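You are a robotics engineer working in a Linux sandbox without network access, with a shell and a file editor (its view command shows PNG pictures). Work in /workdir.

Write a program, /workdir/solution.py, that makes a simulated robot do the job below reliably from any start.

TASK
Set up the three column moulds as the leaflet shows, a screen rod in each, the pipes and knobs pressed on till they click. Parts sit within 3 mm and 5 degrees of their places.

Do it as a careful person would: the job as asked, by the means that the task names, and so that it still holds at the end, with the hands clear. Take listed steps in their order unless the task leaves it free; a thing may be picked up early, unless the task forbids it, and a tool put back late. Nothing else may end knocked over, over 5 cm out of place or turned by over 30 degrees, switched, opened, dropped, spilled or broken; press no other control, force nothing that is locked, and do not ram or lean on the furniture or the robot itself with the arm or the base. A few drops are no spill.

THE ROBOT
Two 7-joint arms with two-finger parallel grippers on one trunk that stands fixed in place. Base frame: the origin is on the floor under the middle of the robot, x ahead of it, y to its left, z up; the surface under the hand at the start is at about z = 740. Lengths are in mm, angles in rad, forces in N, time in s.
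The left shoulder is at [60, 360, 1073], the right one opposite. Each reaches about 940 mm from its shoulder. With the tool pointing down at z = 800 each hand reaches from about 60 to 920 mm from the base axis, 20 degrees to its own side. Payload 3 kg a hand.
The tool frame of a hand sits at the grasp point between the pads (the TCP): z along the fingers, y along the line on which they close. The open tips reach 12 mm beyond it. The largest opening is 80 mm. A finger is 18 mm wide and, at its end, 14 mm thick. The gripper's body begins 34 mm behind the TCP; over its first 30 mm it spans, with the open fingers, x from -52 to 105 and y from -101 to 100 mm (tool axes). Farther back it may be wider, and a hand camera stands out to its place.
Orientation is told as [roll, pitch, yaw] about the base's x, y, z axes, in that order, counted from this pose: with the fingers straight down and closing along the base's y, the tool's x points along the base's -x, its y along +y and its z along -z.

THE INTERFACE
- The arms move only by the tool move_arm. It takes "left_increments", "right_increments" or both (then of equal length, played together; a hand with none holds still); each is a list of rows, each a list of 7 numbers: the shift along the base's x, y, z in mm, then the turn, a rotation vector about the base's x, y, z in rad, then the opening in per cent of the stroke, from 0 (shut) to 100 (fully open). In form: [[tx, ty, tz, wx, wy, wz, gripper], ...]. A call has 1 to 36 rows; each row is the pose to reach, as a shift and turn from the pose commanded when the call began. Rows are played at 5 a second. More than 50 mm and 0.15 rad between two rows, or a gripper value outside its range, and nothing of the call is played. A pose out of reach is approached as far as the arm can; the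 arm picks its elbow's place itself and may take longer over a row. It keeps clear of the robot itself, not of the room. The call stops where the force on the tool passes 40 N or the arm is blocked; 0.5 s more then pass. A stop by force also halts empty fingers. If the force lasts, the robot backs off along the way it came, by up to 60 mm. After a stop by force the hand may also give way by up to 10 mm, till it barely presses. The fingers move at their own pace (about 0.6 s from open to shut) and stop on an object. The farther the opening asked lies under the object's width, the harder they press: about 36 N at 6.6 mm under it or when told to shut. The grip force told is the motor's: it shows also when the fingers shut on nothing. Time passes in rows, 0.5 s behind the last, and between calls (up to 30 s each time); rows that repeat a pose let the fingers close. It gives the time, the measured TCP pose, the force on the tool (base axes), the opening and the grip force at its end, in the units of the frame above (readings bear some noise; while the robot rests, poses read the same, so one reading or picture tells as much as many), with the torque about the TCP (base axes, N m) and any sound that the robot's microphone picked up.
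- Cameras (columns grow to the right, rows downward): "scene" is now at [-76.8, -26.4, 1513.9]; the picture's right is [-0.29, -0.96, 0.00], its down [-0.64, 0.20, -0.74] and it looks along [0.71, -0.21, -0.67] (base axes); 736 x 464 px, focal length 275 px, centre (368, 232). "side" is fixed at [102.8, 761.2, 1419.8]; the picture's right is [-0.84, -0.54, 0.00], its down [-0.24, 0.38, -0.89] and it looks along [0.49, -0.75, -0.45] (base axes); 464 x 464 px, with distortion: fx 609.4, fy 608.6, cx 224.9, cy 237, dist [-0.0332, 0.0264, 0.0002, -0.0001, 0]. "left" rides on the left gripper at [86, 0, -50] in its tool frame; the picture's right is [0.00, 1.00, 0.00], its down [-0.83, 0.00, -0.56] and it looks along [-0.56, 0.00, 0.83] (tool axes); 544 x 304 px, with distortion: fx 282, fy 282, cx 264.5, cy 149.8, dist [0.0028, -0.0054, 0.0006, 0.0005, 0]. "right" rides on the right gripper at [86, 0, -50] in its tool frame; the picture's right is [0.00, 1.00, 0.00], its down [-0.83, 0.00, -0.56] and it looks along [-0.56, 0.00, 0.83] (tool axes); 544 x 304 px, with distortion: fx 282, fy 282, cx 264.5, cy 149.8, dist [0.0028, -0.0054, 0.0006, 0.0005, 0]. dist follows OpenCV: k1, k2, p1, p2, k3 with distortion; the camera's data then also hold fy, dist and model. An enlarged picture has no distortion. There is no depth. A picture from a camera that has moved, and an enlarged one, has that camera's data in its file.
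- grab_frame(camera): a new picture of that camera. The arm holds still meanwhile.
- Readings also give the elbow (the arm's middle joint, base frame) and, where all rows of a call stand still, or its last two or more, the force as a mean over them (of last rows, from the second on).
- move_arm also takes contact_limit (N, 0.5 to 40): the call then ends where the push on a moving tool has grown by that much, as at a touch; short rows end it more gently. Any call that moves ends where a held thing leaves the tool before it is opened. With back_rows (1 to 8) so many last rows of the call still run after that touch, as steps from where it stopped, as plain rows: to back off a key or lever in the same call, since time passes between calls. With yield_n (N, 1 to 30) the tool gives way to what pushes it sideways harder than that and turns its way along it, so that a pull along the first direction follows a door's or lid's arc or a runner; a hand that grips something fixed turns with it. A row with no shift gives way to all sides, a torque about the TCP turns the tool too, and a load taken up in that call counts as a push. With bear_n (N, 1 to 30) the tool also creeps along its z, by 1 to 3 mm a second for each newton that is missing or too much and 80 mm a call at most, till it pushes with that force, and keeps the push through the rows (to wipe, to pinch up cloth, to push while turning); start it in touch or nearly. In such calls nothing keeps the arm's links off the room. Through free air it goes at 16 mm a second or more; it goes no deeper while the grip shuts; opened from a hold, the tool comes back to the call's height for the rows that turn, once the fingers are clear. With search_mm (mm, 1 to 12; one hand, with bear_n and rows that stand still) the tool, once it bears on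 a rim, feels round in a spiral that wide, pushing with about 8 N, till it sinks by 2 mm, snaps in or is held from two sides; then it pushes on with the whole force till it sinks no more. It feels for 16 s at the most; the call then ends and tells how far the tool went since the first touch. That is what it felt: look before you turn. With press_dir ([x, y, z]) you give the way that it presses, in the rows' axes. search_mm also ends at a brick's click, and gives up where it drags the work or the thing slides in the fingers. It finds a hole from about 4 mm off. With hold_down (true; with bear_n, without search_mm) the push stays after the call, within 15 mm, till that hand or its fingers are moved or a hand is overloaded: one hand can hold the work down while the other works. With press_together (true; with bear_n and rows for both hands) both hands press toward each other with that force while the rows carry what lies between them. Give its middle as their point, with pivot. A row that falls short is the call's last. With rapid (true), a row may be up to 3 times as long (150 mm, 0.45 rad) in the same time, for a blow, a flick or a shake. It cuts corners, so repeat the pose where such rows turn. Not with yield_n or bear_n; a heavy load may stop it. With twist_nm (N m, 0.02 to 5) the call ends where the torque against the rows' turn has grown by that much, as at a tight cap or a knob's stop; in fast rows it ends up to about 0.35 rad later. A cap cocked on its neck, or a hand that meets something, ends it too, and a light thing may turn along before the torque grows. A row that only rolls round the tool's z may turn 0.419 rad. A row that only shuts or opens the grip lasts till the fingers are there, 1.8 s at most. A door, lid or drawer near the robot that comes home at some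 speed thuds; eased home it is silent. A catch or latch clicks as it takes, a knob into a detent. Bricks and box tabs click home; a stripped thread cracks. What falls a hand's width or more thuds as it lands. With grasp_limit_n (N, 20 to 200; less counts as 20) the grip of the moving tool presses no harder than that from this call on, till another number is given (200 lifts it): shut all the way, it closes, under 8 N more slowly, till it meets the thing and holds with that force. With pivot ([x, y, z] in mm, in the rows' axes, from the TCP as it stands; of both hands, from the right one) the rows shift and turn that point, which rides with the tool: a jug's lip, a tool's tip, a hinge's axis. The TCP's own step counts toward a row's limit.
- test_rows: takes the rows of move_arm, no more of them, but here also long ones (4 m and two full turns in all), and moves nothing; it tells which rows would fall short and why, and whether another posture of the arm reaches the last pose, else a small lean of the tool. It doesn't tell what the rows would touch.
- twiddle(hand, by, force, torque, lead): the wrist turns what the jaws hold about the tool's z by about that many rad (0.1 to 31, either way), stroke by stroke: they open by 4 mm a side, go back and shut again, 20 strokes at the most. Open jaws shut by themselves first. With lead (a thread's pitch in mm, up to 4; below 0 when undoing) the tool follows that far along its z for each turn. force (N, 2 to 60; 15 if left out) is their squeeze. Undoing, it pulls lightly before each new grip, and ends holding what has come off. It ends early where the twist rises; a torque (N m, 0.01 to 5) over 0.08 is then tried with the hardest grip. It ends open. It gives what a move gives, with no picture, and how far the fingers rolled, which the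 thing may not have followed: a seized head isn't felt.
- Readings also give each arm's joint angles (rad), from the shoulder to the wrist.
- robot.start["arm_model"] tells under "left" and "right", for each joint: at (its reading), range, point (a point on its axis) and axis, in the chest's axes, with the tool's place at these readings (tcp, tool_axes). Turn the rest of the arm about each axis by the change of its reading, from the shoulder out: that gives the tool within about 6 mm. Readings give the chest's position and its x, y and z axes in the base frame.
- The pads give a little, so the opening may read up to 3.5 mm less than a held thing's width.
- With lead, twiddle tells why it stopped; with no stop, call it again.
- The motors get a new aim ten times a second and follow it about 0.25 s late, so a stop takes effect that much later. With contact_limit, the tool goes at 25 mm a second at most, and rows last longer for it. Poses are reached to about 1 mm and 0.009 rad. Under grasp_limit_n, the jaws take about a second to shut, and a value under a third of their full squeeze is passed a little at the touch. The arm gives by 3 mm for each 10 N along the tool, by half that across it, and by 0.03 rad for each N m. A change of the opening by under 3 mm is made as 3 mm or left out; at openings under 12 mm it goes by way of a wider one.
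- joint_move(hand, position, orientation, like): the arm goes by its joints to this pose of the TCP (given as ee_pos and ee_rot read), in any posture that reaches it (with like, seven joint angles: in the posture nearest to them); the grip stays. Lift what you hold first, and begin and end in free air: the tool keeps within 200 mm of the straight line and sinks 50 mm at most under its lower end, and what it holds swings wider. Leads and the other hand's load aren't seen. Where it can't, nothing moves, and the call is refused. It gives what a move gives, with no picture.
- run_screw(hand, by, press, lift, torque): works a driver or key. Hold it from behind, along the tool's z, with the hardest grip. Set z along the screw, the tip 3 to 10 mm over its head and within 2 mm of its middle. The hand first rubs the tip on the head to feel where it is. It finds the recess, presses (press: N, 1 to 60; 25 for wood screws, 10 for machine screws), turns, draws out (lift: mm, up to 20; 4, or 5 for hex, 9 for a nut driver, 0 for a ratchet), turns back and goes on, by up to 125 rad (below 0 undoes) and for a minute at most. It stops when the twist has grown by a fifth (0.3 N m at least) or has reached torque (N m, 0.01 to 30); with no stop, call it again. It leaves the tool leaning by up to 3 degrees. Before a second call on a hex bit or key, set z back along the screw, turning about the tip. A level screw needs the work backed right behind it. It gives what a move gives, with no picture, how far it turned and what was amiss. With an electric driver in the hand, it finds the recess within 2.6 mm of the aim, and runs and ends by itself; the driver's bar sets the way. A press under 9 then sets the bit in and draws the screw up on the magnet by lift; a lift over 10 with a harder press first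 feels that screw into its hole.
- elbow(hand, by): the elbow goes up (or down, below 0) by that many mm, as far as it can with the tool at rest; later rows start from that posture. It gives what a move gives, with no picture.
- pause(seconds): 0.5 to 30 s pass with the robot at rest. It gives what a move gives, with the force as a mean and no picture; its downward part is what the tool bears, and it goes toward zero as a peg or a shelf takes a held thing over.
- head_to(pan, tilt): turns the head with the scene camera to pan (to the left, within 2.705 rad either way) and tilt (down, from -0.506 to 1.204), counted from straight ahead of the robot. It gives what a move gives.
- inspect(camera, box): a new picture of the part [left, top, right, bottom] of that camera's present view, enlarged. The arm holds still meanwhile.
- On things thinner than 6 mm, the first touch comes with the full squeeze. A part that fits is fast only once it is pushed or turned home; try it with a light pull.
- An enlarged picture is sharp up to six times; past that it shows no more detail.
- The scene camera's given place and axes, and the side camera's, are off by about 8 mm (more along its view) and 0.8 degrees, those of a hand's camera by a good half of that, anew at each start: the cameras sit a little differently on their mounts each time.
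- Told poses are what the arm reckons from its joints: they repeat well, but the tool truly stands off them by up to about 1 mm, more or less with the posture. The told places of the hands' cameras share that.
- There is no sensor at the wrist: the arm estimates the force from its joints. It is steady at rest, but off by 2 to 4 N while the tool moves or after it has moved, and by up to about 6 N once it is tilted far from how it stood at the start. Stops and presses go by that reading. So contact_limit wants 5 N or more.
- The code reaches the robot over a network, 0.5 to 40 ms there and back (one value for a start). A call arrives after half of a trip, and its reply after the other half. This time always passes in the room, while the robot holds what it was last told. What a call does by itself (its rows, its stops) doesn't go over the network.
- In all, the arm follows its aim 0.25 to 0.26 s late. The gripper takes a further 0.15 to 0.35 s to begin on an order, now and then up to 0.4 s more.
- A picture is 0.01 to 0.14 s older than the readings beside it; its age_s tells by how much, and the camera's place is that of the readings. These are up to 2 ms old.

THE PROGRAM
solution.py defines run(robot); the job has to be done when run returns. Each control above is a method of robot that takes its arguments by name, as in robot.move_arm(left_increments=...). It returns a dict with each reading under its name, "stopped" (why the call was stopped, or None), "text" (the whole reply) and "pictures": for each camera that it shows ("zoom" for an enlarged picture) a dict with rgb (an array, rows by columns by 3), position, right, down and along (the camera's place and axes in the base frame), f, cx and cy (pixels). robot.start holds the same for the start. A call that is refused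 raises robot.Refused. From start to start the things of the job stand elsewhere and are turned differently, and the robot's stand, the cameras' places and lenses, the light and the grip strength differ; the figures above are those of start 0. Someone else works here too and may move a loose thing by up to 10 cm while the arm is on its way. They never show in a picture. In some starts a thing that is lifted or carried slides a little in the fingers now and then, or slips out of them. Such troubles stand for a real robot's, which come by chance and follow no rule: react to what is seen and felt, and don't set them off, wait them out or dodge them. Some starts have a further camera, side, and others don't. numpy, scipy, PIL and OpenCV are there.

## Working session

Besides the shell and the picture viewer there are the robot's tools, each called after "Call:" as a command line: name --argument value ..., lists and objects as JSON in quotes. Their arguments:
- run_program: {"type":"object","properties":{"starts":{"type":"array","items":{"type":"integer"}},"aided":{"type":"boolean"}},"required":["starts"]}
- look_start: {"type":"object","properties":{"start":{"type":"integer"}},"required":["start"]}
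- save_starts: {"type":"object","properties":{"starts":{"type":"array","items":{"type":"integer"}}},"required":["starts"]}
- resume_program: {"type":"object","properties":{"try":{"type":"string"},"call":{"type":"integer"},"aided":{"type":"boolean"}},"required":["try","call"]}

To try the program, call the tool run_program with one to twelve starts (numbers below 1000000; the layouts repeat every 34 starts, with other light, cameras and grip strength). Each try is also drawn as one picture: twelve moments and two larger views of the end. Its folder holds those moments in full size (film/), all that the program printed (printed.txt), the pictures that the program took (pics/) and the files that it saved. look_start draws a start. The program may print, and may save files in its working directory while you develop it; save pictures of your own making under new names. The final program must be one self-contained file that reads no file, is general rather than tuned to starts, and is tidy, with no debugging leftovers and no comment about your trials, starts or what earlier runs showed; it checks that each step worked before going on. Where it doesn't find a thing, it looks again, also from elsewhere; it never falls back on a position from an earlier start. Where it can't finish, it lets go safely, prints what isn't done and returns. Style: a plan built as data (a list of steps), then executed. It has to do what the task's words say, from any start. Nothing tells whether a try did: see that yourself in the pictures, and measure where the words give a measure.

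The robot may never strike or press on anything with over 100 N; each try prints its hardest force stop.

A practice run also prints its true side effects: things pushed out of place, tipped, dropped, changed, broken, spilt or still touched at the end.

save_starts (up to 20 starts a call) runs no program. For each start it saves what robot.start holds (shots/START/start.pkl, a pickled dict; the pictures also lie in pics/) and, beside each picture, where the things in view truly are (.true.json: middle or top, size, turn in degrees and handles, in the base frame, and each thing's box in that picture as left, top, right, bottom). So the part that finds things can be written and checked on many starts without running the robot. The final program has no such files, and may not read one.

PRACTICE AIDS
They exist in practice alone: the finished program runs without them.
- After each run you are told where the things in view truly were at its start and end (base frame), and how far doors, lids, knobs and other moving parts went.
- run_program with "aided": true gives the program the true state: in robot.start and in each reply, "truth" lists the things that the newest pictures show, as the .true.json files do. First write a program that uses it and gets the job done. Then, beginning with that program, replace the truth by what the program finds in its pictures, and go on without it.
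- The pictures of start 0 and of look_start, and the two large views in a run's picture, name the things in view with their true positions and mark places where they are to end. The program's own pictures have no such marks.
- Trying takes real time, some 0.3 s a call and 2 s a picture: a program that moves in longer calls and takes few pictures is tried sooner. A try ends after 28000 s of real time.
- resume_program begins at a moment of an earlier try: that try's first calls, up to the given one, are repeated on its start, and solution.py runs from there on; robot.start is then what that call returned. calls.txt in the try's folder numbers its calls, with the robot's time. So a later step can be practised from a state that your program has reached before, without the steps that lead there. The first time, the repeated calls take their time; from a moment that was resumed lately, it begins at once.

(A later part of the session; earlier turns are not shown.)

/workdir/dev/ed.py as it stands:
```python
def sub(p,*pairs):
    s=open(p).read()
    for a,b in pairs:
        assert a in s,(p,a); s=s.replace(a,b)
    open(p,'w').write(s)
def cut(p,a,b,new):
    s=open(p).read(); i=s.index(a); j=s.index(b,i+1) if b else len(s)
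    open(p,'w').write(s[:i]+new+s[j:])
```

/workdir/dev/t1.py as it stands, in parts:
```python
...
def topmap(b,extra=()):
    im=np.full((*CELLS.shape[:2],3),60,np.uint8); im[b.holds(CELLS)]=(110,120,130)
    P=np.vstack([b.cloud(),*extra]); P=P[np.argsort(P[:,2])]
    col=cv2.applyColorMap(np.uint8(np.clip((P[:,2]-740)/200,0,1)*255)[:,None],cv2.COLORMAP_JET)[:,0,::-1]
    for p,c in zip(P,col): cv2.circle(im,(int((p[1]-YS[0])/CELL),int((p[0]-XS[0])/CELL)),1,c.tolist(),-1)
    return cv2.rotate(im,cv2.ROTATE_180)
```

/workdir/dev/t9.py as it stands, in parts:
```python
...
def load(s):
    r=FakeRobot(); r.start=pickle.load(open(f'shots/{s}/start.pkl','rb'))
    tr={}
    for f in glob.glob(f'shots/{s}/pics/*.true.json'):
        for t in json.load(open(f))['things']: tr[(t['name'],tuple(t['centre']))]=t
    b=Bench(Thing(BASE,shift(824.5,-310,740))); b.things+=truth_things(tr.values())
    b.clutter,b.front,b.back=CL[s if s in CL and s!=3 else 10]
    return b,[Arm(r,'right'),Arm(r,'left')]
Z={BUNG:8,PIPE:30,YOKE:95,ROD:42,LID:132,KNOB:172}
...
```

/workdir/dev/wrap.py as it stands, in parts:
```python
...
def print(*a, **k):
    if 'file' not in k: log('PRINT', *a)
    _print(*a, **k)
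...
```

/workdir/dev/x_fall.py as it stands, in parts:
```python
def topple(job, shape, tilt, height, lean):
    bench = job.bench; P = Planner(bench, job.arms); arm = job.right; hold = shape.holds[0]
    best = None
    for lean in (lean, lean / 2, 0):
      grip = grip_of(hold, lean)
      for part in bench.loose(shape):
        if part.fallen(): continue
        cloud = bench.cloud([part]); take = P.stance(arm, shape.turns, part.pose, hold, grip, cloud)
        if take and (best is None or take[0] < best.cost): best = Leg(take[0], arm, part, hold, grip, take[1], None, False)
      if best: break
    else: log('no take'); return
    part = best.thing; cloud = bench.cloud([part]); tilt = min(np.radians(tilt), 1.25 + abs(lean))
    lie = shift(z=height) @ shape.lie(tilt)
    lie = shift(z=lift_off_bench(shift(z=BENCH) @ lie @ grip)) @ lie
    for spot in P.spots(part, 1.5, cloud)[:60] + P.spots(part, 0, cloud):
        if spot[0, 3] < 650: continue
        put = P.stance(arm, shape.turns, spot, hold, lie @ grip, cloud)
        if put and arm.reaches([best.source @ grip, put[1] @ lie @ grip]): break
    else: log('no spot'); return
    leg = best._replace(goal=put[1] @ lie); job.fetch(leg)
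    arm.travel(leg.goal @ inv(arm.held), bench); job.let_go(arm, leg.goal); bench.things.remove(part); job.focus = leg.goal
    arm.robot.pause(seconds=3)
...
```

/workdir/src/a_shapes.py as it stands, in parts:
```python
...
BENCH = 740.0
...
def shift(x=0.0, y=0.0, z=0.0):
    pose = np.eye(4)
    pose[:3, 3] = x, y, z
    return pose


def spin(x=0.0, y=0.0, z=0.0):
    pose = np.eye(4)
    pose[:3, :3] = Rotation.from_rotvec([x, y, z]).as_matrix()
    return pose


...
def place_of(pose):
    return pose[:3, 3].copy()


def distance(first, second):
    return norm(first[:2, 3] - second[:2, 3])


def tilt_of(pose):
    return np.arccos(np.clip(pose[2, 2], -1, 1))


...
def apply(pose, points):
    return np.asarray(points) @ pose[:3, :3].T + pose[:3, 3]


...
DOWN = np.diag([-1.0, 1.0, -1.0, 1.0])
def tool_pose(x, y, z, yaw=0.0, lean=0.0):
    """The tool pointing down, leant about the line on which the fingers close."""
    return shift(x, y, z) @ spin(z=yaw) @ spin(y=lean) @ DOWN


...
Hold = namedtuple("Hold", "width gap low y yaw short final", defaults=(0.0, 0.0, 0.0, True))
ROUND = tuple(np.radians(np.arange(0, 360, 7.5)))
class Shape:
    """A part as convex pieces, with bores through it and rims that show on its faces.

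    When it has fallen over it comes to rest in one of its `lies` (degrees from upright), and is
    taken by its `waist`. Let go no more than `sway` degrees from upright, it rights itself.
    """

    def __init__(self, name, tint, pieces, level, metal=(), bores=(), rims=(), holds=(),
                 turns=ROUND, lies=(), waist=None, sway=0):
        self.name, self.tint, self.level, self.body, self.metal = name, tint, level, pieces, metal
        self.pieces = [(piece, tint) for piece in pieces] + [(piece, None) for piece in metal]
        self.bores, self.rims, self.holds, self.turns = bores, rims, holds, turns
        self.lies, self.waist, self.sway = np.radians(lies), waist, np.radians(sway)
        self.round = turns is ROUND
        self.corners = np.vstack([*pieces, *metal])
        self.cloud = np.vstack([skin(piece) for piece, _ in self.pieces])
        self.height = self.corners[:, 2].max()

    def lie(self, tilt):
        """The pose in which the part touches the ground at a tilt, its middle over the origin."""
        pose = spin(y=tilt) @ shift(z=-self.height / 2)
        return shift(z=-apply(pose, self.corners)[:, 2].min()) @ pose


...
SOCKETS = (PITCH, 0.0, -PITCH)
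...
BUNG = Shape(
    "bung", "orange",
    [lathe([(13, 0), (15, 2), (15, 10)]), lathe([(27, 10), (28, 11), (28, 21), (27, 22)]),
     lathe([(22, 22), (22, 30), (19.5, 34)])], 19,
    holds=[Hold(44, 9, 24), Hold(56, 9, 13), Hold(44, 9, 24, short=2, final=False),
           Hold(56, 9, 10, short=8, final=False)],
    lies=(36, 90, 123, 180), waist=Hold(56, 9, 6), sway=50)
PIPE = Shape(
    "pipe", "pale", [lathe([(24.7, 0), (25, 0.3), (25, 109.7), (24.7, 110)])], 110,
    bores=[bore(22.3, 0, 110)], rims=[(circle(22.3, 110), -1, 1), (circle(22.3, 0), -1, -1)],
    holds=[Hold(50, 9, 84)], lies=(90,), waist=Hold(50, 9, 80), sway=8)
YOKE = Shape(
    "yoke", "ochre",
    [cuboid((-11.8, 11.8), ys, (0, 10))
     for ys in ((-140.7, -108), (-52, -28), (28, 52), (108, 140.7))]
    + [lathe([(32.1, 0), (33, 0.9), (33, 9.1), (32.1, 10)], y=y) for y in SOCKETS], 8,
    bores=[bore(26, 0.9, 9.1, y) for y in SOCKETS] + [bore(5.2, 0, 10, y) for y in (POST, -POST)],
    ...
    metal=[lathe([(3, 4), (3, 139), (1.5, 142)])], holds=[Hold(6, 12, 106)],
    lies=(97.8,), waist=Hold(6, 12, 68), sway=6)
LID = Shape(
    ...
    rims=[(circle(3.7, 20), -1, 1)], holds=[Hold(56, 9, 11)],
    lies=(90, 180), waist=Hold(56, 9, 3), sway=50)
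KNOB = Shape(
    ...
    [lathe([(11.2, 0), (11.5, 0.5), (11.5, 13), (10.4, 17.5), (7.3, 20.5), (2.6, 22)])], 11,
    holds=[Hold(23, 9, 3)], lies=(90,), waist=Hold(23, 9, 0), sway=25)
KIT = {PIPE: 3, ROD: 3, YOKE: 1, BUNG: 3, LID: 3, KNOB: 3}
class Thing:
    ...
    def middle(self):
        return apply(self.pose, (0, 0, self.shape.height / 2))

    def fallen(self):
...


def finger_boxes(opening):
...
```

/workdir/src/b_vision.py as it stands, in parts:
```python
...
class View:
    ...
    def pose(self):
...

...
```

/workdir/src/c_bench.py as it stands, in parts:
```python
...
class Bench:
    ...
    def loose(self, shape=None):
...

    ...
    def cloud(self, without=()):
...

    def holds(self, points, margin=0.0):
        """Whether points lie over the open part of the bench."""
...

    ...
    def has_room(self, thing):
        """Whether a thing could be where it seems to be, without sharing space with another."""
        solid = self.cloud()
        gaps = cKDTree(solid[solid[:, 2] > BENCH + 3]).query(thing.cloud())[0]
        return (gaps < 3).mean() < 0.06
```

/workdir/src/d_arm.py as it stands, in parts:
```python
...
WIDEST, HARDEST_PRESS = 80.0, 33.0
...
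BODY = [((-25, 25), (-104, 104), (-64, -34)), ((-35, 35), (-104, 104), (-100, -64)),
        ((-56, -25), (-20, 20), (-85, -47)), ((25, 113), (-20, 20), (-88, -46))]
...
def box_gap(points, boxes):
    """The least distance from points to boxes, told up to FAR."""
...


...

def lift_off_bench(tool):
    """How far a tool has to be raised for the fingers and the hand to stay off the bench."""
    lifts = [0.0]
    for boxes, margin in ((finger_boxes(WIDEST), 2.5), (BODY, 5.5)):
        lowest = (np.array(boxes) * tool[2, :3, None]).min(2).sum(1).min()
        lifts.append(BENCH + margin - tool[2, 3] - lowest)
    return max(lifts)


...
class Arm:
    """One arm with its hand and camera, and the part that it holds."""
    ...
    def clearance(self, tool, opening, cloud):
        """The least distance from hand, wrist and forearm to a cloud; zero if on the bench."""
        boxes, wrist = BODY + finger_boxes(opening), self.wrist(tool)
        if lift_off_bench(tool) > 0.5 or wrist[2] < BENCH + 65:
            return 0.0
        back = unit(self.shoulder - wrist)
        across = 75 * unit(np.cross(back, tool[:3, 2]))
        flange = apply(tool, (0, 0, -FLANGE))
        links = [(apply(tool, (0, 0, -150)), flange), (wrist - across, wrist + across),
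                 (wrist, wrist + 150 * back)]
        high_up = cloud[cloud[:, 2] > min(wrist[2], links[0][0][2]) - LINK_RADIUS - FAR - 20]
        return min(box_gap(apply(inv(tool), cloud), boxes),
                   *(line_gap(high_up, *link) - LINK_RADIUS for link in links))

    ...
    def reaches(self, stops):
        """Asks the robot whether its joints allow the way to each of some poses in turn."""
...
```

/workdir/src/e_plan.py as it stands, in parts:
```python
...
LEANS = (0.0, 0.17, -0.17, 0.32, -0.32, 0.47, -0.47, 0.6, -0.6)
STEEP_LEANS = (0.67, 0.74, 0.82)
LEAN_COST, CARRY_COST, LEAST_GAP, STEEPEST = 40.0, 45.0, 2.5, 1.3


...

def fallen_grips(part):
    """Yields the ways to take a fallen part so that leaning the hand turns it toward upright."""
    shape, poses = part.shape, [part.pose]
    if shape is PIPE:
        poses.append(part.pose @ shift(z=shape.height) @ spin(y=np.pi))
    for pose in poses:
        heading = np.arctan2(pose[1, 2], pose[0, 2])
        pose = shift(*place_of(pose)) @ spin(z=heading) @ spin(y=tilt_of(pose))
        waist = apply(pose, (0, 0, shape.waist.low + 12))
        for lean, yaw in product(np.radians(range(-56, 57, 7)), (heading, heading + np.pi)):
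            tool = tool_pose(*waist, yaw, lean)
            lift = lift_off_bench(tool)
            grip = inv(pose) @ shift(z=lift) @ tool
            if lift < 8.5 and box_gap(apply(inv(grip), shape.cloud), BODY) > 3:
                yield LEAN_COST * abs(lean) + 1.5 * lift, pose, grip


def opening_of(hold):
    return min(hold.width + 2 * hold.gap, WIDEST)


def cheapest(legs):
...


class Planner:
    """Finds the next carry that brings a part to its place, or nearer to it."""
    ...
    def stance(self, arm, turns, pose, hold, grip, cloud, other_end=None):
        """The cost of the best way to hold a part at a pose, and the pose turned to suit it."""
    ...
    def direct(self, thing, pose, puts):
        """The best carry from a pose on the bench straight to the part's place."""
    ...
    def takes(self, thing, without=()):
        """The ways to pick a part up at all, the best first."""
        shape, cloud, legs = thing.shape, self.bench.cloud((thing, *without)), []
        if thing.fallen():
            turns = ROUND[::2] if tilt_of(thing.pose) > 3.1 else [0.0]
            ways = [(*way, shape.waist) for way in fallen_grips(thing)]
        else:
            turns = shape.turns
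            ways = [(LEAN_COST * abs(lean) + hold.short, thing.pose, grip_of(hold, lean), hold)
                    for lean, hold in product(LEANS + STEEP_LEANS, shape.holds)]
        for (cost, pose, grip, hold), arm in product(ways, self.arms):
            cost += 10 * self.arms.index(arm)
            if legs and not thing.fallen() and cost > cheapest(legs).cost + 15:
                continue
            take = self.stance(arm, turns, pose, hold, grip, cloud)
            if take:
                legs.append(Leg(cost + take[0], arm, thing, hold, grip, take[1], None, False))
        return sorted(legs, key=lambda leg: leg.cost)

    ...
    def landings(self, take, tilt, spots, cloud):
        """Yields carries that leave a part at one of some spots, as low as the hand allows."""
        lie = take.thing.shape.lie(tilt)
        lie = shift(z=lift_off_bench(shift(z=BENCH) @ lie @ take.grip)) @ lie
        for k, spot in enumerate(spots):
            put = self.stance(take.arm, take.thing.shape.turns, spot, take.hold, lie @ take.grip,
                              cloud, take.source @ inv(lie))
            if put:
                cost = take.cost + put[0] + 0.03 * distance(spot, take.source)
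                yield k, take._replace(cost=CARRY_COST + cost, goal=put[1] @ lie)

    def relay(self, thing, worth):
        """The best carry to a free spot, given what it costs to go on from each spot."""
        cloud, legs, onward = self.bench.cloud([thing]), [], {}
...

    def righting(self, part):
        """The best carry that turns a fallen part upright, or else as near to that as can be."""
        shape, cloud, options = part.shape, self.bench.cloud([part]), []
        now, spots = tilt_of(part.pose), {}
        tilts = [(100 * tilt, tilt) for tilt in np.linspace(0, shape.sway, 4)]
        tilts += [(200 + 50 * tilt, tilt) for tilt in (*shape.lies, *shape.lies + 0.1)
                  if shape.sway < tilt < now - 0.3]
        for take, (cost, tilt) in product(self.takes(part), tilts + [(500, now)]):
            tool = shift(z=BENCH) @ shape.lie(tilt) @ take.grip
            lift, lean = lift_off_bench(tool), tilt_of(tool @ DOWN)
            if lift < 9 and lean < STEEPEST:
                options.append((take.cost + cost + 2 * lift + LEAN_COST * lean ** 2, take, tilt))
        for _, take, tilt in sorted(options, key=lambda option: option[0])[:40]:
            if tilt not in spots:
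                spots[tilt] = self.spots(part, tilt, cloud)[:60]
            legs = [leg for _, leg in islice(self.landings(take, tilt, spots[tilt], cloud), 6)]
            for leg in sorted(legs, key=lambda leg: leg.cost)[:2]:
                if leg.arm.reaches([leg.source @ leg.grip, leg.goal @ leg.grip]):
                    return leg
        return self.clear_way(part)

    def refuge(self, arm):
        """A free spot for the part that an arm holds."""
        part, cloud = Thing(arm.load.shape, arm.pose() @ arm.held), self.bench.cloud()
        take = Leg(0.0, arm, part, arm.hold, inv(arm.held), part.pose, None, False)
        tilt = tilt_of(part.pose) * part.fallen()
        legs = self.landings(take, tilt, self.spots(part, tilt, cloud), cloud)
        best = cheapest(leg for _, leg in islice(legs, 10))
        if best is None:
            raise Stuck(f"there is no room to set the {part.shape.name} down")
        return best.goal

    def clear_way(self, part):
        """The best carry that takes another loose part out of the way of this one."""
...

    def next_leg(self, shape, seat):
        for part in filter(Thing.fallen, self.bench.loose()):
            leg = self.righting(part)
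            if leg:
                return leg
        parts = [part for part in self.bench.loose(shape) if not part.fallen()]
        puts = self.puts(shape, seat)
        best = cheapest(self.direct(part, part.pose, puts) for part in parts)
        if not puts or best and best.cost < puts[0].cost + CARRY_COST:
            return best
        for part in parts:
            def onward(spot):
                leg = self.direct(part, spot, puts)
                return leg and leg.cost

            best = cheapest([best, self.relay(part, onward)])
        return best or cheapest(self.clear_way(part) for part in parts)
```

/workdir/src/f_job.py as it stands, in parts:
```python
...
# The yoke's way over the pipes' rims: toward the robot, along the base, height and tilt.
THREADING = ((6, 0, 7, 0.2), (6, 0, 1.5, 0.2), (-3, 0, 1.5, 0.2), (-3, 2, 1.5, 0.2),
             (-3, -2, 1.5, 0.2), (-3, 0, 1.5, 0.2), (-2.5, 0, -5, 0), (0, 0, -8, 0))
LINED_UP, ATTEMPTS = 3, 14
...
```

```bash
cd /workdir && python - <<'E'
import sys; sys.path.insert(0,'dev')
from ed import *
sub('src/f_job.py',('''THREADING = ((6, 0, 7, 0.2), (6, 0, 1.5, 0.2), (-3, 0, 1.5, 0.2), (-3, 2, 1.5, 0.2),
             (-3, -2, 1.5, 0.2), (-3, 0, 1.5, 0.2), (-2.5, 0, -5, 0), (0, 0, -8, 0))''','''THREADING = ((6, 0, 7, 0.2), (6, 0, 1.5, 0.2), (-3.5, 0, 1.5, 0.2), (-3.5, 2, 1.5, 0.2),
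             (-3.5, -2, 1.5, 0.2), (-3.5, 0, 1.5, 0.2), (-3, 0, -5, 0), (0, 0, -8, 0))'''))
sub('src/e_plan.py',('''        lie = take.thing.shape.lie(tilt)
        lie = shift(z=lift_off_bench(shift(z=BENCH) @ lie @ take.grip)) @ lie
        for k, spot in enumerate(spots):
            put = self.stance(take.arm, take.thing.shape.turns, spot, take.hold, lie @ take.grip,
                              cloud, take.source @ inv(lie))
''','''        lie = take.thing.shape.lie(tilt)
        lie = shift(z=lift_off_bench(shift(z=BENCH) @ lie @ take.grip)) @ lie
        for k, spot in enumerate(spots):
            turns = take.thing.shape.turns
            if take.thing.fallen() and tilt == tilt_of(take.thing.pose):
                # A lying part is raised most easily when its top points to the shoulder.
                inward = np.arctan2(*(take.arm.shoulder - place_of(spot))[1::-1])
                turns = inward + np.linspace(-0.6, 0.6, 7)
            put = self.stance(take.arm, turns, spot, take.hold, lie @ take.grip, cloud,
                              take.source @ inv(lie))
'''))
sub('src/c_bench.py',('''        gaps = cKDTree(solid[solid[:, 2] > BENCH + 3]).query(thing.cloud())[0]
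        return (gaps < 3).mean() < 0.06''','''        gaps = cKDTree(solid[solid[:, 2] > BENCH + 3]).query(thing.cloud())[0]
        over = self.clutter[self.clutter[:, 2] > BENCH + 3, :2] - thing.middle()[:2]
        return (gaps < 3).mean() < 0.06 and not (norm(over, axis=1) < 6).any()'''))
E
cat > dev/t20.py <<'E'
_a=open('dev/t9.py').read().split("if __name__")[0]; exec(_a)
Arm.reaches=lambda s,st: True
rng=np.random.default_rng(int(sys.argv[1])); import collections; R=collections.Counter()
for s in map(int,sys.argv[2:]):
    b,arms=load(s); P=Planner(b,arms)
    for sh in Z:
        for k,y in enumerate([0] if sh is YOKE else SOCKETS):
            if sh is not YOKE and k==(s%3):
              for rep in range(2):
                part=b.loose(sh)[rng.integers(len(b.loose(sh)))]; old=part.pose; tilt=rng.choice(sh.lies)
                b.things.remove(part)
                for _ in range(200):
                    part.pose=shift(*place_of(old)[:2]+rng.normal(0,50,2),BENCH)@spin(z=rng.uniform(0,7))@sh.lie(tilt)
                    if b.holds(part.cloud(),2).all() and cKDTree(b.cloud()[:,:2]).query(part.cloud()[:,:2])[0].min()>2: break
                else: part.pose=old
                b.things.append(part); keep=[(t,t.pose) for t in b.things]; out=''; t0=time.time(); p0=part.pose
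                for n in range(7):
                    if not part.fallen(): break
                    leg=P.righting(part)
                    if leg is None: out+=' NONE'; break
                    g=leg.goal
                    if leg.thing is part:
                        tl=tilt_of(g); h=np.arctan2(g[1,2],g[0,2]); m=Thing(sh,g).middle()
                        tl=0 if tl<=sh.sway+1e-6 else min(sh.lies,key=lambda l:abs(l-tl))
                        g=shift(*m[:2],BENCH)@spin(z=h)@sh.lie(tl); out+=' %s>%.0f@%s'%(leg.arm.side[0],np.degrees(tl),m[:2].astype(int))
                    else: out+=' [%s]'%leg.thing.shape.name
                    leg.thing.pose=g
                ok=not part.fallen(); R[sh.name,round(np.degrees(tilt)),ok]+=1
                if not ok or n>2: print(s,sh.name,'%.0f'%np.degrees(tilt),Thing(sh,p0).middle()[:2].astype(int),'h%.0f'%np.degrees(np.arctan2(p0[1,2],p0[0,2])),out,'%.0fs'%(time.time()-t0),flush=True)
                for t,p in keep: t.pose=p
                part.pose=old
            t=min(b.loose(sh),key=lambda t:t.pose[0,3]); t.pose=b.base.pose@shift(0,y,Z[sh]); t.seated=True
print(sorted(R.items()))
E
(timeout 560 python dev/t20.py 1 0 1 2 3 4 5 6 7 8 9 > /tmp/a.txt 2>&1 & timeout 560 python dev/t20.py 2 10 11 12 13 14 15 16 17 18 19 > /tmp/b.txt 2>&1; wait; cat /tmp/a.txt /tmp/b.txt)
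```

```text
0 bung 123 [778  -6] h20  NONE 0s
0 bung 90 [641   8] h164  NONE 0s
0 pipe 90 [833 -42] h33  NONE 0s
0 rod 98 [ 858 -495] h77  NONE 0s
0 rod 98 [ 760 -466] h-8  NONE 0s
0 lid 180 [ 698 -604] h86  NONE 0s
1 bung 123 [896  76] h9  NONE 0s
1 bung 180 [878   9] h98  NONE 0s
1 pipe 90 [871 -41] h72  NONE 0s
1 pipe 90 [861 -69] h105  NONE 0s
1 lid 180 [ 709 -590] h145  NONE 0s
1 lid 180 [ 725 -533] h149  NONE 0s
2 bung 90 [805  -4] h30  NONE 0s
2 bung 180 [864 -35] h14  [pipe] r>123@[720 -63] l>0@[744 -64] 2s
2 rod 98 [ 805 -531] h-5  NONE 0s
2 rod 98 [ 801 -519] h12  NONE 0s
2 lid 90 [ 808 -561] h-82  NONE 0s
2 lid 180 [ 844 -576] h26  NONE 0s
3 bung 36 [744 -52] h-136  [pipe] [pipe] r>0@[720 -40] 2s
3 pipe 90 [856 -73] h-100  NONE 0s
3 lid 90 [ 806 -730] h-151  NONE 0s
4 bung 123 [755  -6] h64  [pipe] r>90@[ 624 -520] r>0@[ 624 -520] 2s
4 rod 98 [ 718 -454] h79  NONE 0s
4 lid 90 [ 903 -682] h-104  NONE 0s
5 bung 123 [851  51] h84  NONE 0s
5 bung 123 [718  30] h-12  NONE 0s
5 pipe 90 [ 892 -139] h124  NONE 0s
5 rod 98 [ 821 -531] h-17  NONE 0s
6 bung 180 [627  18] h10  r>123@[ 624 -160] r>90@[ 624 -160] r>90@[ 744 -616] r>0@[624   8] 3s
6 bung 36 [757 -62] h164  [pipe] [pipe] r>0@[720 -64] 3s
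6 rod 98 [ 760 -482] h143  NONE 0s
6 rod 98 [ 855 -476] h52  NONE 0s
6 lid 180 [ 597 -543] h83  NONE 0s
7 rod 98 [ 765 -529] h139  NONE 0s
7 lid 90 [ 773 -734] h-134  NONE 0s
7 lid 180 [ 848 -656] h15  NONE 0s
8 bung 180 [812  27] h-116  NONE 1s
8 bung 36 [847  76] h-120  NONE 0s
8 pipe 90 [860 -88] h101  NONE 0s
8 rod 98 [ 841 -523] h-36  [lid] r>98@[696 -88] r>0@[720 -64] 1s
8 lid 180 [ 749 -608] h24  NONE 0s
8 lid 180 [ 712 -597] h-71  NONE 0s
9 bung 90 [815 -55] h173  [pipe] [pipe] r>0@[ 648 -376] 3s
9 bung 90 [717  31] h-37  NONE 0s
9 pipe 90 [839 -73] h14  NONE 0s
9 lid 180 [ 804 -550] h136  NONE 0s
[(('bung', 36, False), 1), (('bung', 36, True), 2), (('bung', 90, False), 3), (('bung', 90, True), 4), (('bung', 123, False), 4), (('bung', 123, True), 1), (('bung', 180, False), 2), (('bung', 180, True), 3), (('knob', 90, True), 20), (('lid', 90, False), 4), (('lid', 90, True), 7), (('lid', 180, False), 9), (('pipe', 90, False), 7), (('pipe', 90, True), 13), (('rod', 98, False), 9), (('rod', 98, True), 11)]
10 bung 90 [841  -2] h37  NONE 0s
10 bung 123 [781 -47] h22  [pipe] r>90@[768 -64] r>0@[720 -88] 2s
10 lid 180 [ 842 -730] h-160  NONE 0s
10 lid 180 [ 739 -573] h-78  NONE 0s
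11 bung 180 [830  26] h73  NONE 0s
11 bung 90 [860 -11] h-26  NONE 0s
11 pipe 90 [836 -94] h34  NONE 0s
11 rod 98 [ 812 -509] h163  NONE 0s
11 rod 98 [ 778 -511] h-6  NONE 0s
11 lid 180 [ 883 -699] h-140  NONE 0s
11 lid 180 [ 794 -555] h1  NONE 0s
12 bung 36 [758  -2] h-2  NONE 0s
12 pipe 90 [692 -94] h169  r>90@[672 -40] r>90@[672 -40] r>90@[672 -40] r>90@[672 -40] r>90@[672 -40] r>90@[672 -40] r>90@[672 -40] 2s
12 rod 98 [ 730 -499] h26  [rod] r>98@[ 672 -136] r>0@[ 696 -160] 1s
13 rod 98 [ 835 -557] h-75  NONE 0s
13 rod 98 [ 757 -627] h28  [lid] r>98@[768 -64] r>0@[816 -64] 1s
13 lid 90 [ 735 -709] h-174  NONE 0s
14 bung 123 [899  46] h124  NONE 0s
14 bung 90 [866 -27] h22  [pipe] r>90@[624   7] r>0@[624 -40] 2s
14 rod 98 [ 739 -425] h52  NONE 0s
14 lid 90 [ 846 -548] h-178  NONE 0s
15 bung 36 [846  80] h5  NONE 0s
15 bung 180 [648 -48] h21  r>123@[624 -88] r>90@[624 -88] r>90@[ 648 -352] r>0@[ 624 -424] 3s
15 knob 90 [ 713 -333] h104  NONE 0s
16 bung 36 [706 -24] h149  [pipe] [pipe] r>0@[792 -64] 3s
16 bung 36 [863  71] h-24  NONE 0s
16 rod 98 [ 824 -477] h11  NONE 0s
16 rod 98 [ 851 -511] h56  NONE 0s
16 lid 180 [ 834 -667] h-35  NONE 0s
16 lid 90 [ 840 -587] h-118  NONE 0s
17 bung 36 [854  -2] h168  NONE 0s
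17 bung 36 [792 -10] h-168  NONE 0s
17 pipe 90 [ 827 -113] h28  NONE 0s
17 rod 98 [ 834 -535] h-105  NONE 0s
17 lid 180 [ 852 -607] h147  NONE 0s
17 lid 90 [ 865 -693] h-154  NONE 0s
18 rod 98 [ 872 -624] h-88  NONE 0s
18 rod 98 [ 871 -585] h77  NONE 0s
18 lid 180 [ 677 -686] h-99  NONE 0s
19 bung 90 [892 -24] h61  NONE 0s
19 pipe 90 [860 -36] h97  NONE 0s
19 rod 98 [ 847 -542] h85  NONE 0s
19 rod 98 [ 784 -530] h104  [rod] r>98@[ 672 -136] r>0@[ 696 -160] 1s
19 lid 180 [ 838 -693] h-139  NONE 0s
19 lid 180 [ 745 -549] h-65  NONE 0s
[(('bung', 36, False), 5), (('bung', 36, True), 4), (('bung', 90, False), 3), (('bung', 90, True), 2), (('bung', 123, False), 1), (('bung', 123, True), 2), (('bung', 180, False), 1), (('bung', 180, True), 2), (('knob', 90, False), 1), (('knob', 90, True), 19), (('lid', 90, False), 4), (('lid', 90, True), 7), (('lid', 180, False), 9), (('pipe', 90, False), 4), (('pipe', 90, True), 16), (('rod', 98, False), 10), (('rod', 98, True), 10)]
```

```bash
cd /workdir && python - <<'E'
import sys; sys.path.insert(0,'dev')
from ed import *
cut('src/e_plan.py','def fallen_grips(part):','def opening_of','''def fallen_grips(part):
    """Yields the ways to take a fallen part so that leaning the hand turns it toward upright."""
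    shape, poses = part.shape, [part.pose]
    if shape is PIPE:
        poses.append(part.pose @ shift(z=shape.height) @ spin(y=np.pi))
    upside_down = tilt_of(part.pose) > 3.0
    for pose, hold, roll in product(poses, shape.waists, ROUND[::4] if upside_down else ROLLS):
        heading, tilt = np.arctan2(pose[1, 2], pose[0, 2]), tilt_of(pose)
        pose = shift(*place_of(pose)) @ spin(z=heading) @ spin(y=tilt) @ spin(z=roll)
        up = pose[2, :3] * (1, 0, 1)
        for lean, yaw in product(np.radians(range(-56, 57, 7)), (0, np.pi)):
            grip = shift(z=hold.low + 12) @ spin(y=-tilt) @ tool_pose(0, 0, 0, yaw, lean)
            lift = lift_off_bench(pose @ grip, opening_of(hold))
            grip = shift(*lift * up / (up @ up)) @ grip
            if (lift < (14 if upside_down else 8.5)
                    and box_gap(apply(inv(grip), shape.cloud), BODY) > 3):
                cost = LEAN_COST * tilt_of(pose @ grip @ DOWN) + 1.5 * lift
                yield cost + 15 * shape.waists.index(hold), pose, grip, hold


''')
sub('src/e_plan.py',('''            turns = ROUND[::2] if tilt_of(thing.pose) > 3.1 else [0.0]
            ways = [(*way, shape.waist) for way in fallen_grips(thing)]
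''','''            turns, ways = [0.0], fallen_grips(thing)
'''),
('STEEP_LEANS = (0.67, 0.74, 0.82)\n','STEEP_LEANS = (0.67, 0.74, 0.82)\nROLLS = (0.0, 0.2, -0.2, 0.35, -0.35, 0.5, -0.5)\n'),
('''        lie = shift(z=lift_off_bench(shift(z=BENCH) @ lie @ take.grip)) @ lie
''','''        lie = shift(z=lift_off_bench(shift(z=BENCH) @ lie @ take.grip, opening_of(take.hold))) @ lie
'''))
cut('src/e_plan.py','    def righting(self, part):','    def refuge','''    def tipping(self, part, takes, tilts):
        """The best carry that leaves a fallen part at one of some tilts."""
        cloud, options = self.bench.cloud([part]), []
        spots = {tilt: self.spots(part, tilt, cloud)[:60] for tilt in tilts}
        for take, tilt in product(takes, tilts):
            tool = shift(z=BENCH) @ part.shape.lie(tilt) @ take.grip
            lift, lean = lift_off_bench(tool, opening_of(take.hold)), tilt_of(tool @ DOWN)
            if lift < 9 and lean < STEEPEST:
                options.append((take.cost + 100 * tilt + 2 * lift + LEAN_COST * lean ** 2,
                                take, tilt))
        for _, take, tilt in sorted(options, key=lambda option: option[0])[:40]:
            legs = [leg for _, leg in islice(self.landings(take, tilt, spots[tilt], cloud), 6)]
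            for leg in sorted(legs, key=lambda leg: leg.cost)[:2]:
                if leg.arm.reaches([leg.source @ leg.grip, leg.goal @ leg.grip]):
                    return leg
        return None

    def righting(self, part):
        """The best carry that turns a fallen part upright, or else as near to that as can be."""
        shape, now, takes = part.shape, tilt_of(part.pose), self.takes(part)
        lower = [lie + over for lie in shape.lies for over in (0, 0.1, 0.2)
                 if shape.sway < lie < now - 0.3]
        for tilts in (np.linspace(0, shape.sway, 4), lower, [now]):
            leg = self.tipping(part, takes, tilts)
            if leg:
                return leg
        return self.clear_way(part)

''')
sub('src/d_arm.py',('def lift_off_bench(tool):','def lift_off_bench(tool, opening):'),('finger_boxes(WIDEST), 2.5','finger_boxes(opening), 2.5'),('lift_off_bench(tool) > 0.5','lift_off_bench(tool, opening) > 0.5'))
sub('src/a_shapes.py',('taken by its `waist`. Let go no more than `sway` degrees from upright, it rights itself.','taken by one of its `waists`. Let go within `sway` degrees of upright, it rights itself.'),
('waist=None, sway=0','waists=(), sway=0'),('self.lies, self.waist, self.sway = np.radians(lies), waist,','self.lies, self.waists, self.sway = np.radians(lies), waists,'),
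('waist=Hold(56, 9, 6)','waists=[Hold(56, 9, 6)]'),('waist=Hold(50, 9, 80)','waists=[Hold(50, 9, 80)]'),('waist=Hold(6, 12, 68)','waists=[Hold(6, 8, low) for low in (68, 35, 95)]'),('waist=Hold(56, 9, 3)','waists=[Hold(56, 9, 3)]'),('waist=Hold(23, 9, 0)','waists=[Hold(23, 9, 0)]'))
sub('dev/x_fall.py',('lie @ grip)) @ lie','lie @ grip, 80)) @ lie'))
E
(timeout 560 python dev/t20.py 1 0 1 2 3 4 5 6 7 8 9 > /tmp/a.txt 2>&1 & timeout 560 python dev/t20.py 2 10 11 12 13 14 15 16 17 18 19 > /tmp/b.txt 2>&1; wait; cat /tmp/a.txt /tmp/b.txt)
```

```text
0 bung 123 [778  -6] h20  [pipe] r>90@[ 624 -712] [lid] NONE 10s
0 pipe 90 [ 741 -108] h-144  r>90@[744 -40] r>90@[768 -40] r>90@[768 -40] r>0@[816 -16] 6s
0 pipe 90 [833 -42] h33  r>90@[816 -40] r>90@[816 -40] r>90@[816 -40] r>90@[816 -40] r>90@[816 -40] r>90@[816 -40] r>90@[816 -40] 8s
0 rod 98 [ 858 -495] h77  [rod] r>98@[696 -88] r>0@[720 -64] 3s
0 rod 98 [ 760 -466] h-8  [rod] r>98@[696 -88] r>0@[720 -64] 4s
1 bung 123 [896  76] h9  NONE 2s
1 bung 180 [878   9] h98  NONE 3s
1 pipe 90 [871 -41] h72  NONE 1s
1 pipe 90 [861 -69] h105  [pipe] r>90@[792 -40] r>0@[840 -40] 4s
2 bung 90 [805  -4] h30  [pipe] [pipe] r>0@[ 624 -568] 7s
2 bung 180 [864 -35] h14  [pipe] r>90@[672 -64] r>0@[672 -64] 8s
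3 pipe 90 [856 -73] h-100  NONE 1s
3 lid 90 [ 806 -730] h-151  NONE 1s
4 bung 123 [755  -6] h64  [pipe] r>90@[ 624 -496] r>90@[672 -16] r>0@[624   8] 7s
4 lid 90 [ 903 -682] h-104  NONE 1s
5 bung 123 [851  51] h84  NONE 2s
5 bung 123 [718  30] h-12  NONE 2s
5 rod 98 [ 821 -531] h-17  NONE 1s
6 rod 98 [ 760 -482] h143  NONE 1s
7 lid 90 [ 773 -734] h-134  NONE 1s
7 lid 180 [ 848 -656] h15  [lid] r>90@[ 672 -664] r>0@[ 672 -664] 5s
8 bung 180 [812  27] h-116  NONE 3s
8 bung 36 [847  76] h-120  NONE 1s
9 bung 90 [815 -55] h173  [pipe] [pipe] r>0@[ 648 -376] 6s
9 bung 90 [717  31] h-37  NONE 1s
[(('bung', 36, False), 1), (('bung', 36, True), 2), (('bung', 90, False), 1), (('bung', 90, True), 6), (('bung', 123, False), 4), (('bung', 123, True), 1), (('bung', 180, False), 2), (('bung', 180, True), 3), (('knob', 90, True), 20), (('lid', 90, False), 3), (('lid', 90, True), 8), (('lid', 180, True), 9), (('pipe', 90, False), 3), (('pipe', 90, True), 17), (('rod', 98, False), 2), (('rod', 98, True), 18)]
10 bung 90 [841  -2] h37  [pipe] [pipe] [bung] r>90@[696 -88] r>90@[720 -88] r>0@[816 -40] 14s
10 bung 123 [781 -47] h22  [pipe] r>90@[720 -40] r>90@[696 -88] r>90@[696 -88] r>90@[696 -88] r>90@[696 -88] r>90@[696 -88] 12s
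10 lid 180 [ 842 -730] h-160  NONE 2s
11 bung 180 [830  26] h73  NONE 3s
11 rod 98 [ 812 -509] h163  NONE 1s
11 lid 180 [ 883 -699] h-140  NONE 2s
13 lid 90 [ 735 -709] h-174  NONE 1s
14 bung 123 [899  46] h124  NONE 2s
14 bung 90 [866 -27] h22  [pipe] r>90@[624   7] r>0@[624 -40] 6s
15 bung 36 [846  80] h5  NONE 1s
15 knob 90 [ 713 -333] h104  NONE 1s
16 bung 36 [863  71] h-24  NONE 1s
16 rod 98 [ 824 -477] h11  NONE 1s
18 rod 98 [ 872 -624] h-88  [lid] r>98@[696 -88] r>0@[744 -88] 4s
18 rod 98 [ 871 -585] h77  [lid] r>98@[696 -88] r>0@[744 -88] 4s
19 bung 90 [892 -24] h61  NONE 1s
[(('bung', 36, False), 2), (('bung', 36, True), 7), (('bung', 90, False), 1), (('bung', 90, True), 4), (('bung', 123, False), 2), (('bung', 123, True), 1), (('bung', 180, False), 1), (('bung', 180, True), 2), (('knob', 90, False), 1), (('knob', 90, True), 19), (('lid', 90, False), 1), (('lid', 90, True), 10), (('lid', 180, False), 2), (('lid', 180, True), 7), (('pipe', 90, True), 20), (('rod', 98, False), 2), (('rod', 98, True), 18)]
```

```bash
cd /workdir && cat > /tmp/d.py <<'E'
_a=open('dev/t9.py').read().split("if __name__")[0]; exec(_a)
Arm.reaches=lambda s,st: True
b,arms=load(0); P=Planner(b,arms)
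for t,y in zip(b.loose(BUNG),SOCKETS): t.pose=b.base.pose@shift(0,y,8); t.seated=True
part=max(b.loose(PIPE),key=lambda t:t.pose[0,3]); part.pose=shift(833,-42,BENCH)@spin(z=np.radians(33))@PIPE.lie(np.pi/2)
for n in range(3):
    takes=P.takes(part); print(len(takes),[(t.arm.side[0],round(np.degrees(tilt_of(t.grip@DOWN))),round(t.cost)) for t in takes[:60]])
    leg=P.righting(part); g=leg.goal; print(leg.arm.side,Thing(PIPE,g).middle(),np.degrees(tilt_of(g)),np.degrees(np.arctan2(g[1,2],g[0,2])),np.degrees(tilt_of(leg.grip@DOWN)))
    print([place_of(s)[:2] for s in P.spots(part,0,b.cloud([part]))[:20]])
    part.pose=g
cv2.imwrite('/tmp/m.png',cv2.resize(topmap(b)[...,::-1],None,fx=2,fy=2))
E
python /tmp/d.py
```

```text
2 [('r', 90, 41), ('r', 90, 58)]
right [816. -40. 765.] 89.99999999999999 -168.51716665264422 90.00000000000003
[array([816., -40.]), array([816., -64.]), array([792., -40.]), array([816., -88.]), array([816., -16.]), array([840., -64.]), array([840., -88.]), array([792., -16.]), array([768., -16.]), array([840., -40.]), array([744., -16.]), array([840., -16.]), array([720., -16.]), array([792., -64.]), array([768., -40.]), array([696., -16.]), array([ 816., -112.]), array([ 840., -112.]), array([840.,   8.]), array([744., -40.])]
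3 [('r', 90, 46), ('r', 90, 51), ('r', 111, 89)]
right [816. -40. 765.] 89.99999999999999 -168.51716665264422 89.99999999999999
[array([816., -40.]), array([816., -64.]), array([792., -40.]), array([816., -16.]), array([840., -40.]), array([840., -16.]), array([816., -88.]), array([840., -64.]), array([840., -88.]), array([792., -16.]), array([768., -16.]), array([744., -16.]), array([840.,   8.]), array([720., -16.]), array([792., -64.]), array([768., -40.]), array([696., -16.]), array([ 840., -112.]), array([ 816., -112.]), array([744., -40.])]
3 [('r', 90, 46), ('r', 90, 51), ('r', 111, 89)]
right [816. -40. 765.] 89.99999999999999 -168.51716665264422 89.99999999999999
[array([816., -40.]), array([816., -64.]), array([792., -40.]), array([816., -16.]), array([840., -40.]), array([840., -16.]), array([816., -88.]), array([840., -64.]), array([840., -88.]), array([792., -16.]), array([768., -16.]), array([744., -16.]), array([840.,   8.]), array([720., -16.]), array([792., -64.]), array([768., -40.]), array([696., -16.]), array([ 840., -112.]), array([ 816., -112.]), array([744., -40.])]
```

View /tmp/m.png

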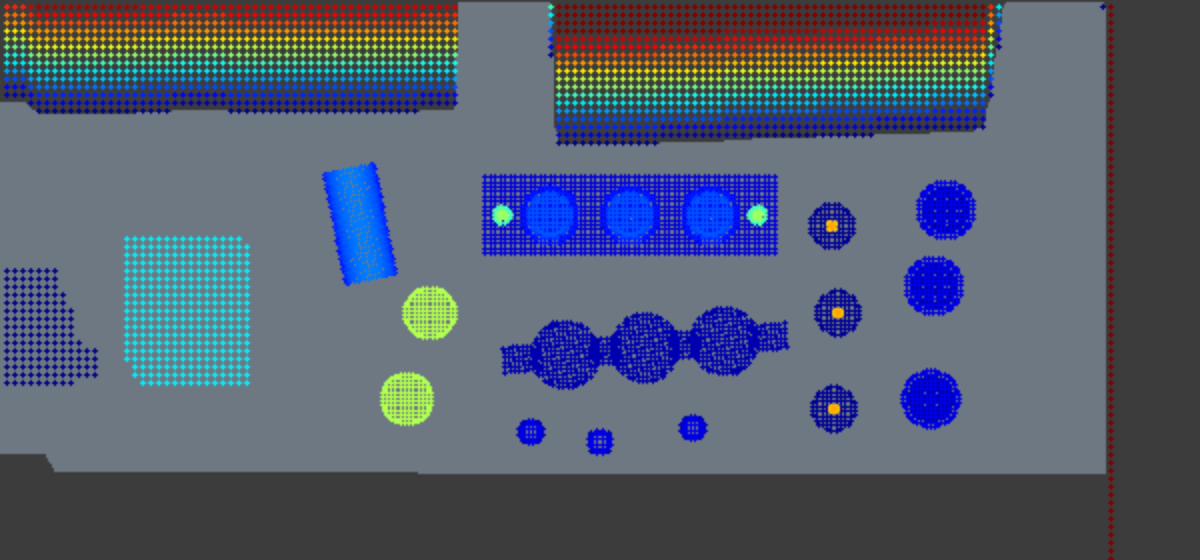

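```bash
cd /workdir && python - <<'E'
import sys; sys.path.insert(0,'dev')
from ed import *
cut('src/e_plan.py','    def next_leg(self, shape, seat):',None,'''    def placing(self, parts, puts):
        """The best carry that takes one of some standing parts to its place, or nearer to it."""
        best = cheapest(self.direct(part, part.pose, puts) for part in parts)
        if best and best.cost < puts[0].cost + CARRY_COST:
            return best
        for part in parts:
            def onward(spot):
                leg = self.direct(part, spot, puts)
                return leg and leg.cost

            best = cheapest([best, self.relay(part, onward)])
        return best or cheapest(self.clear_way(part) for part in parts)

    def next_leg(self, shape, seat):
        puts, footprint = self.puts(shape, seat), cKDTree(apply(seat, shape.cloud)[:, :2])

        def gap(part):
            return footprint.query(part.cloud()[:, :2])[0].min()

        nearest, parts = min(self.bench.loose(), key=gap, default=None), self.bench.loose(shape)
        if nearest and (not puts or gap(nearest) < 3):
            return self.relay(nearest, lambda spot: 0 if distance(spot, seat) > 150 else None)
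        leg = self.placing([part for part in parts if not part.fallen()], puts)
        for part in filter(Thing.fallen, parts):
            leg = leg or self.righting(part)
        return leg
''')
E
cat > dev/t20.py <<'E'
_a=open('dev/t9.py').read().split("if __name__")[0]; exec(_a)
Arm.reaches=lambda s,st: True
rng=np.random.default_rng(int(sys.argv[1])); import collections; R=collections.Counter()
for s in map(int,sys.argv[2:]):
    b,arms=load(s); P=Planner(b,arms)
    for sh in Z:
        ys=[0] if sh is YOKE else SOCKETS
        if sh is not YOKE:
            part=b.loose(sh)[rng.integers(3)]; old=part.pose; tilt=rng.choice(sh.lies)
            b.things.remove(part)
            for _ in range(200):
                part.pose=shift(*place_of(old)[:2]+rng.normal(0,40,2),BENCH)@spin(z=rng.uniform(0,7))@sh.lie(tilt)
                if b.holds(part.cloud(),2).all() and cKDTree(b.cloud()[:,:2]).query(part.cloud()[:,:2])[0].min()>2: break
            else: part.pose=old
            b.things.append(part); out=''; t0=time.time(); p0=part.pose; k=0
            for n in range(12):
                leg=P.next_leg(sh,b.base.pose@shift(0,ys[k],Z[sh]))
                if leg is None: out+=' NONE'; break
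                g=leg.goal
                if leg.final: leg.thing.seated=True; k+=1; out+=' .'
                elif leg.thing.fallen():
                    tl=tilt_of(g); h=np.arctan2(g[1,2],g[0,2]); m=Thing(sh,g).middle()
                    tl=0 if tl<=sh.sway+1e-6 else min(sh.lies,key=lambda l:abs(l-tl))
                    g=shift(*m[:2],BENCH)@spin(z=h)@sh.lie(tl); out+=' %s>%.0f@%s'%(leg.arm.side[0],np.degrees(tl),m[:2].astype(int))
                else: out+=' [%s]'%leg.thing.shape.name
                leg.thing.pose=g
                if k==3: break
            R[sh.name,k==3]+=1
            if k<3 or n>6: print(s,sh.name,'%.0f'%np.degrees(tilt),Thing(sh,p0).middle()[:2].astype(int),'h%.0f'%np.degrees(np.arctan2(p0[1,2],p0[0,2])),out,'%.0fs'%(time.time()-t0),flush=True)
        for t,y in zip([t for t in b.things if t.shape is sh],ys): t.pose=b.base.pose@shift(0,y,Z[sh]); t.seated=True
print(sorted(R.items()))
E
(timeout 560 python dev/t20.py 1 0 1 2 3 4 5 6 7 8 9 0 1 2 3 4 5 6 7 8 9 > /tmp/a.txt 2>&1 & timeout 560 python dev/t20.py 2 10 11 12 13 14 15 16 17 18 19 10 11 12 13 14 15 16 17 18 19 > /tmp/b.txt 2>&1; wait; cat /tmp/a.txt /tmp/b.txt)
```

```text
0 bung 123 [769  -9] h20  . [pipe] [pipe] [pipe] [pipe] [pipe] [pipe] [pipe] [pipe] [pipe] [pipe] [pipe] 42s
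5 bung 90 [718   6] h-149  . [pipe] . r>90@[744 -64] r>90@[744 -64] r>90@[744 -64] r>90@[744 -64] r>90@[744 -64] r>90@[744 -64] r>90@[744 -64] r>90@[744 -64] r>90@[744 -64] 44s
6 bung 90 [828 100] h-19  . [bung] . NONE 14s
1 bung 90 [714  11] h6  . [pipe] [bung] . NONE 11s
1 rod 98 [ 804 -484] h153  . . NONE 2s
2 knob 90 [ 739 -153] h37  . . NONE 2s
3 bung 180 [765 -41] h124  . [bung] . [pipe] r>123@[792 -64] r>90@[816 -40] r>90@[720 -64] r>0@[816 -40] . 28s
5 bung 36 [840  65] h106  . . NONE 5s
6 bung 180 [735  23] h125  . [pipe] [pipe] . [pipe] [pipe] r>90@[696 -88] r>0@[672 -88] . 30s
11 bung 123 [880 -12] h-122  . . NONE 5s
16 bung 180 [877   5] h72  . . NONE 8s
17 bung 123 [878  44] h-142  . . NONE 7s
10 bung 180 [621  29] h15  . [pipe] [bung] . r>90@[840 -40] [pipe] r>90@[720 -40] r>90@[720 -40] r>90@[720 -40] r>90@[720 -40] r>90@[720 -40] r>90@[720 -40] 32s
16 bung 123 [727  29] h-177  [bung] . [pipe] [bung] . NONE 18s
17 bung 180 [740 -13] h-162  . [bung] . [pipe] r>123@[624 -16] r>90@[624 -16] r>90@[624 -40] r>0@[624 -16] . 27s
18 pipe 90 [ 855 -117] h-173  . . NONE 2s
19 bung 180 [631 -34] h-136  . [pipe] [bung] . r>90@[624 -16] r>90@[624 -40] r>0@[624 -16] . 20s
[(('bung', False), 5), (('bung', True), 15), (('knob', True), 20), (('lid', True), 20), (('pipe', False), 1), (('pipe', True), 19), (('rod', True), 20)]
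```

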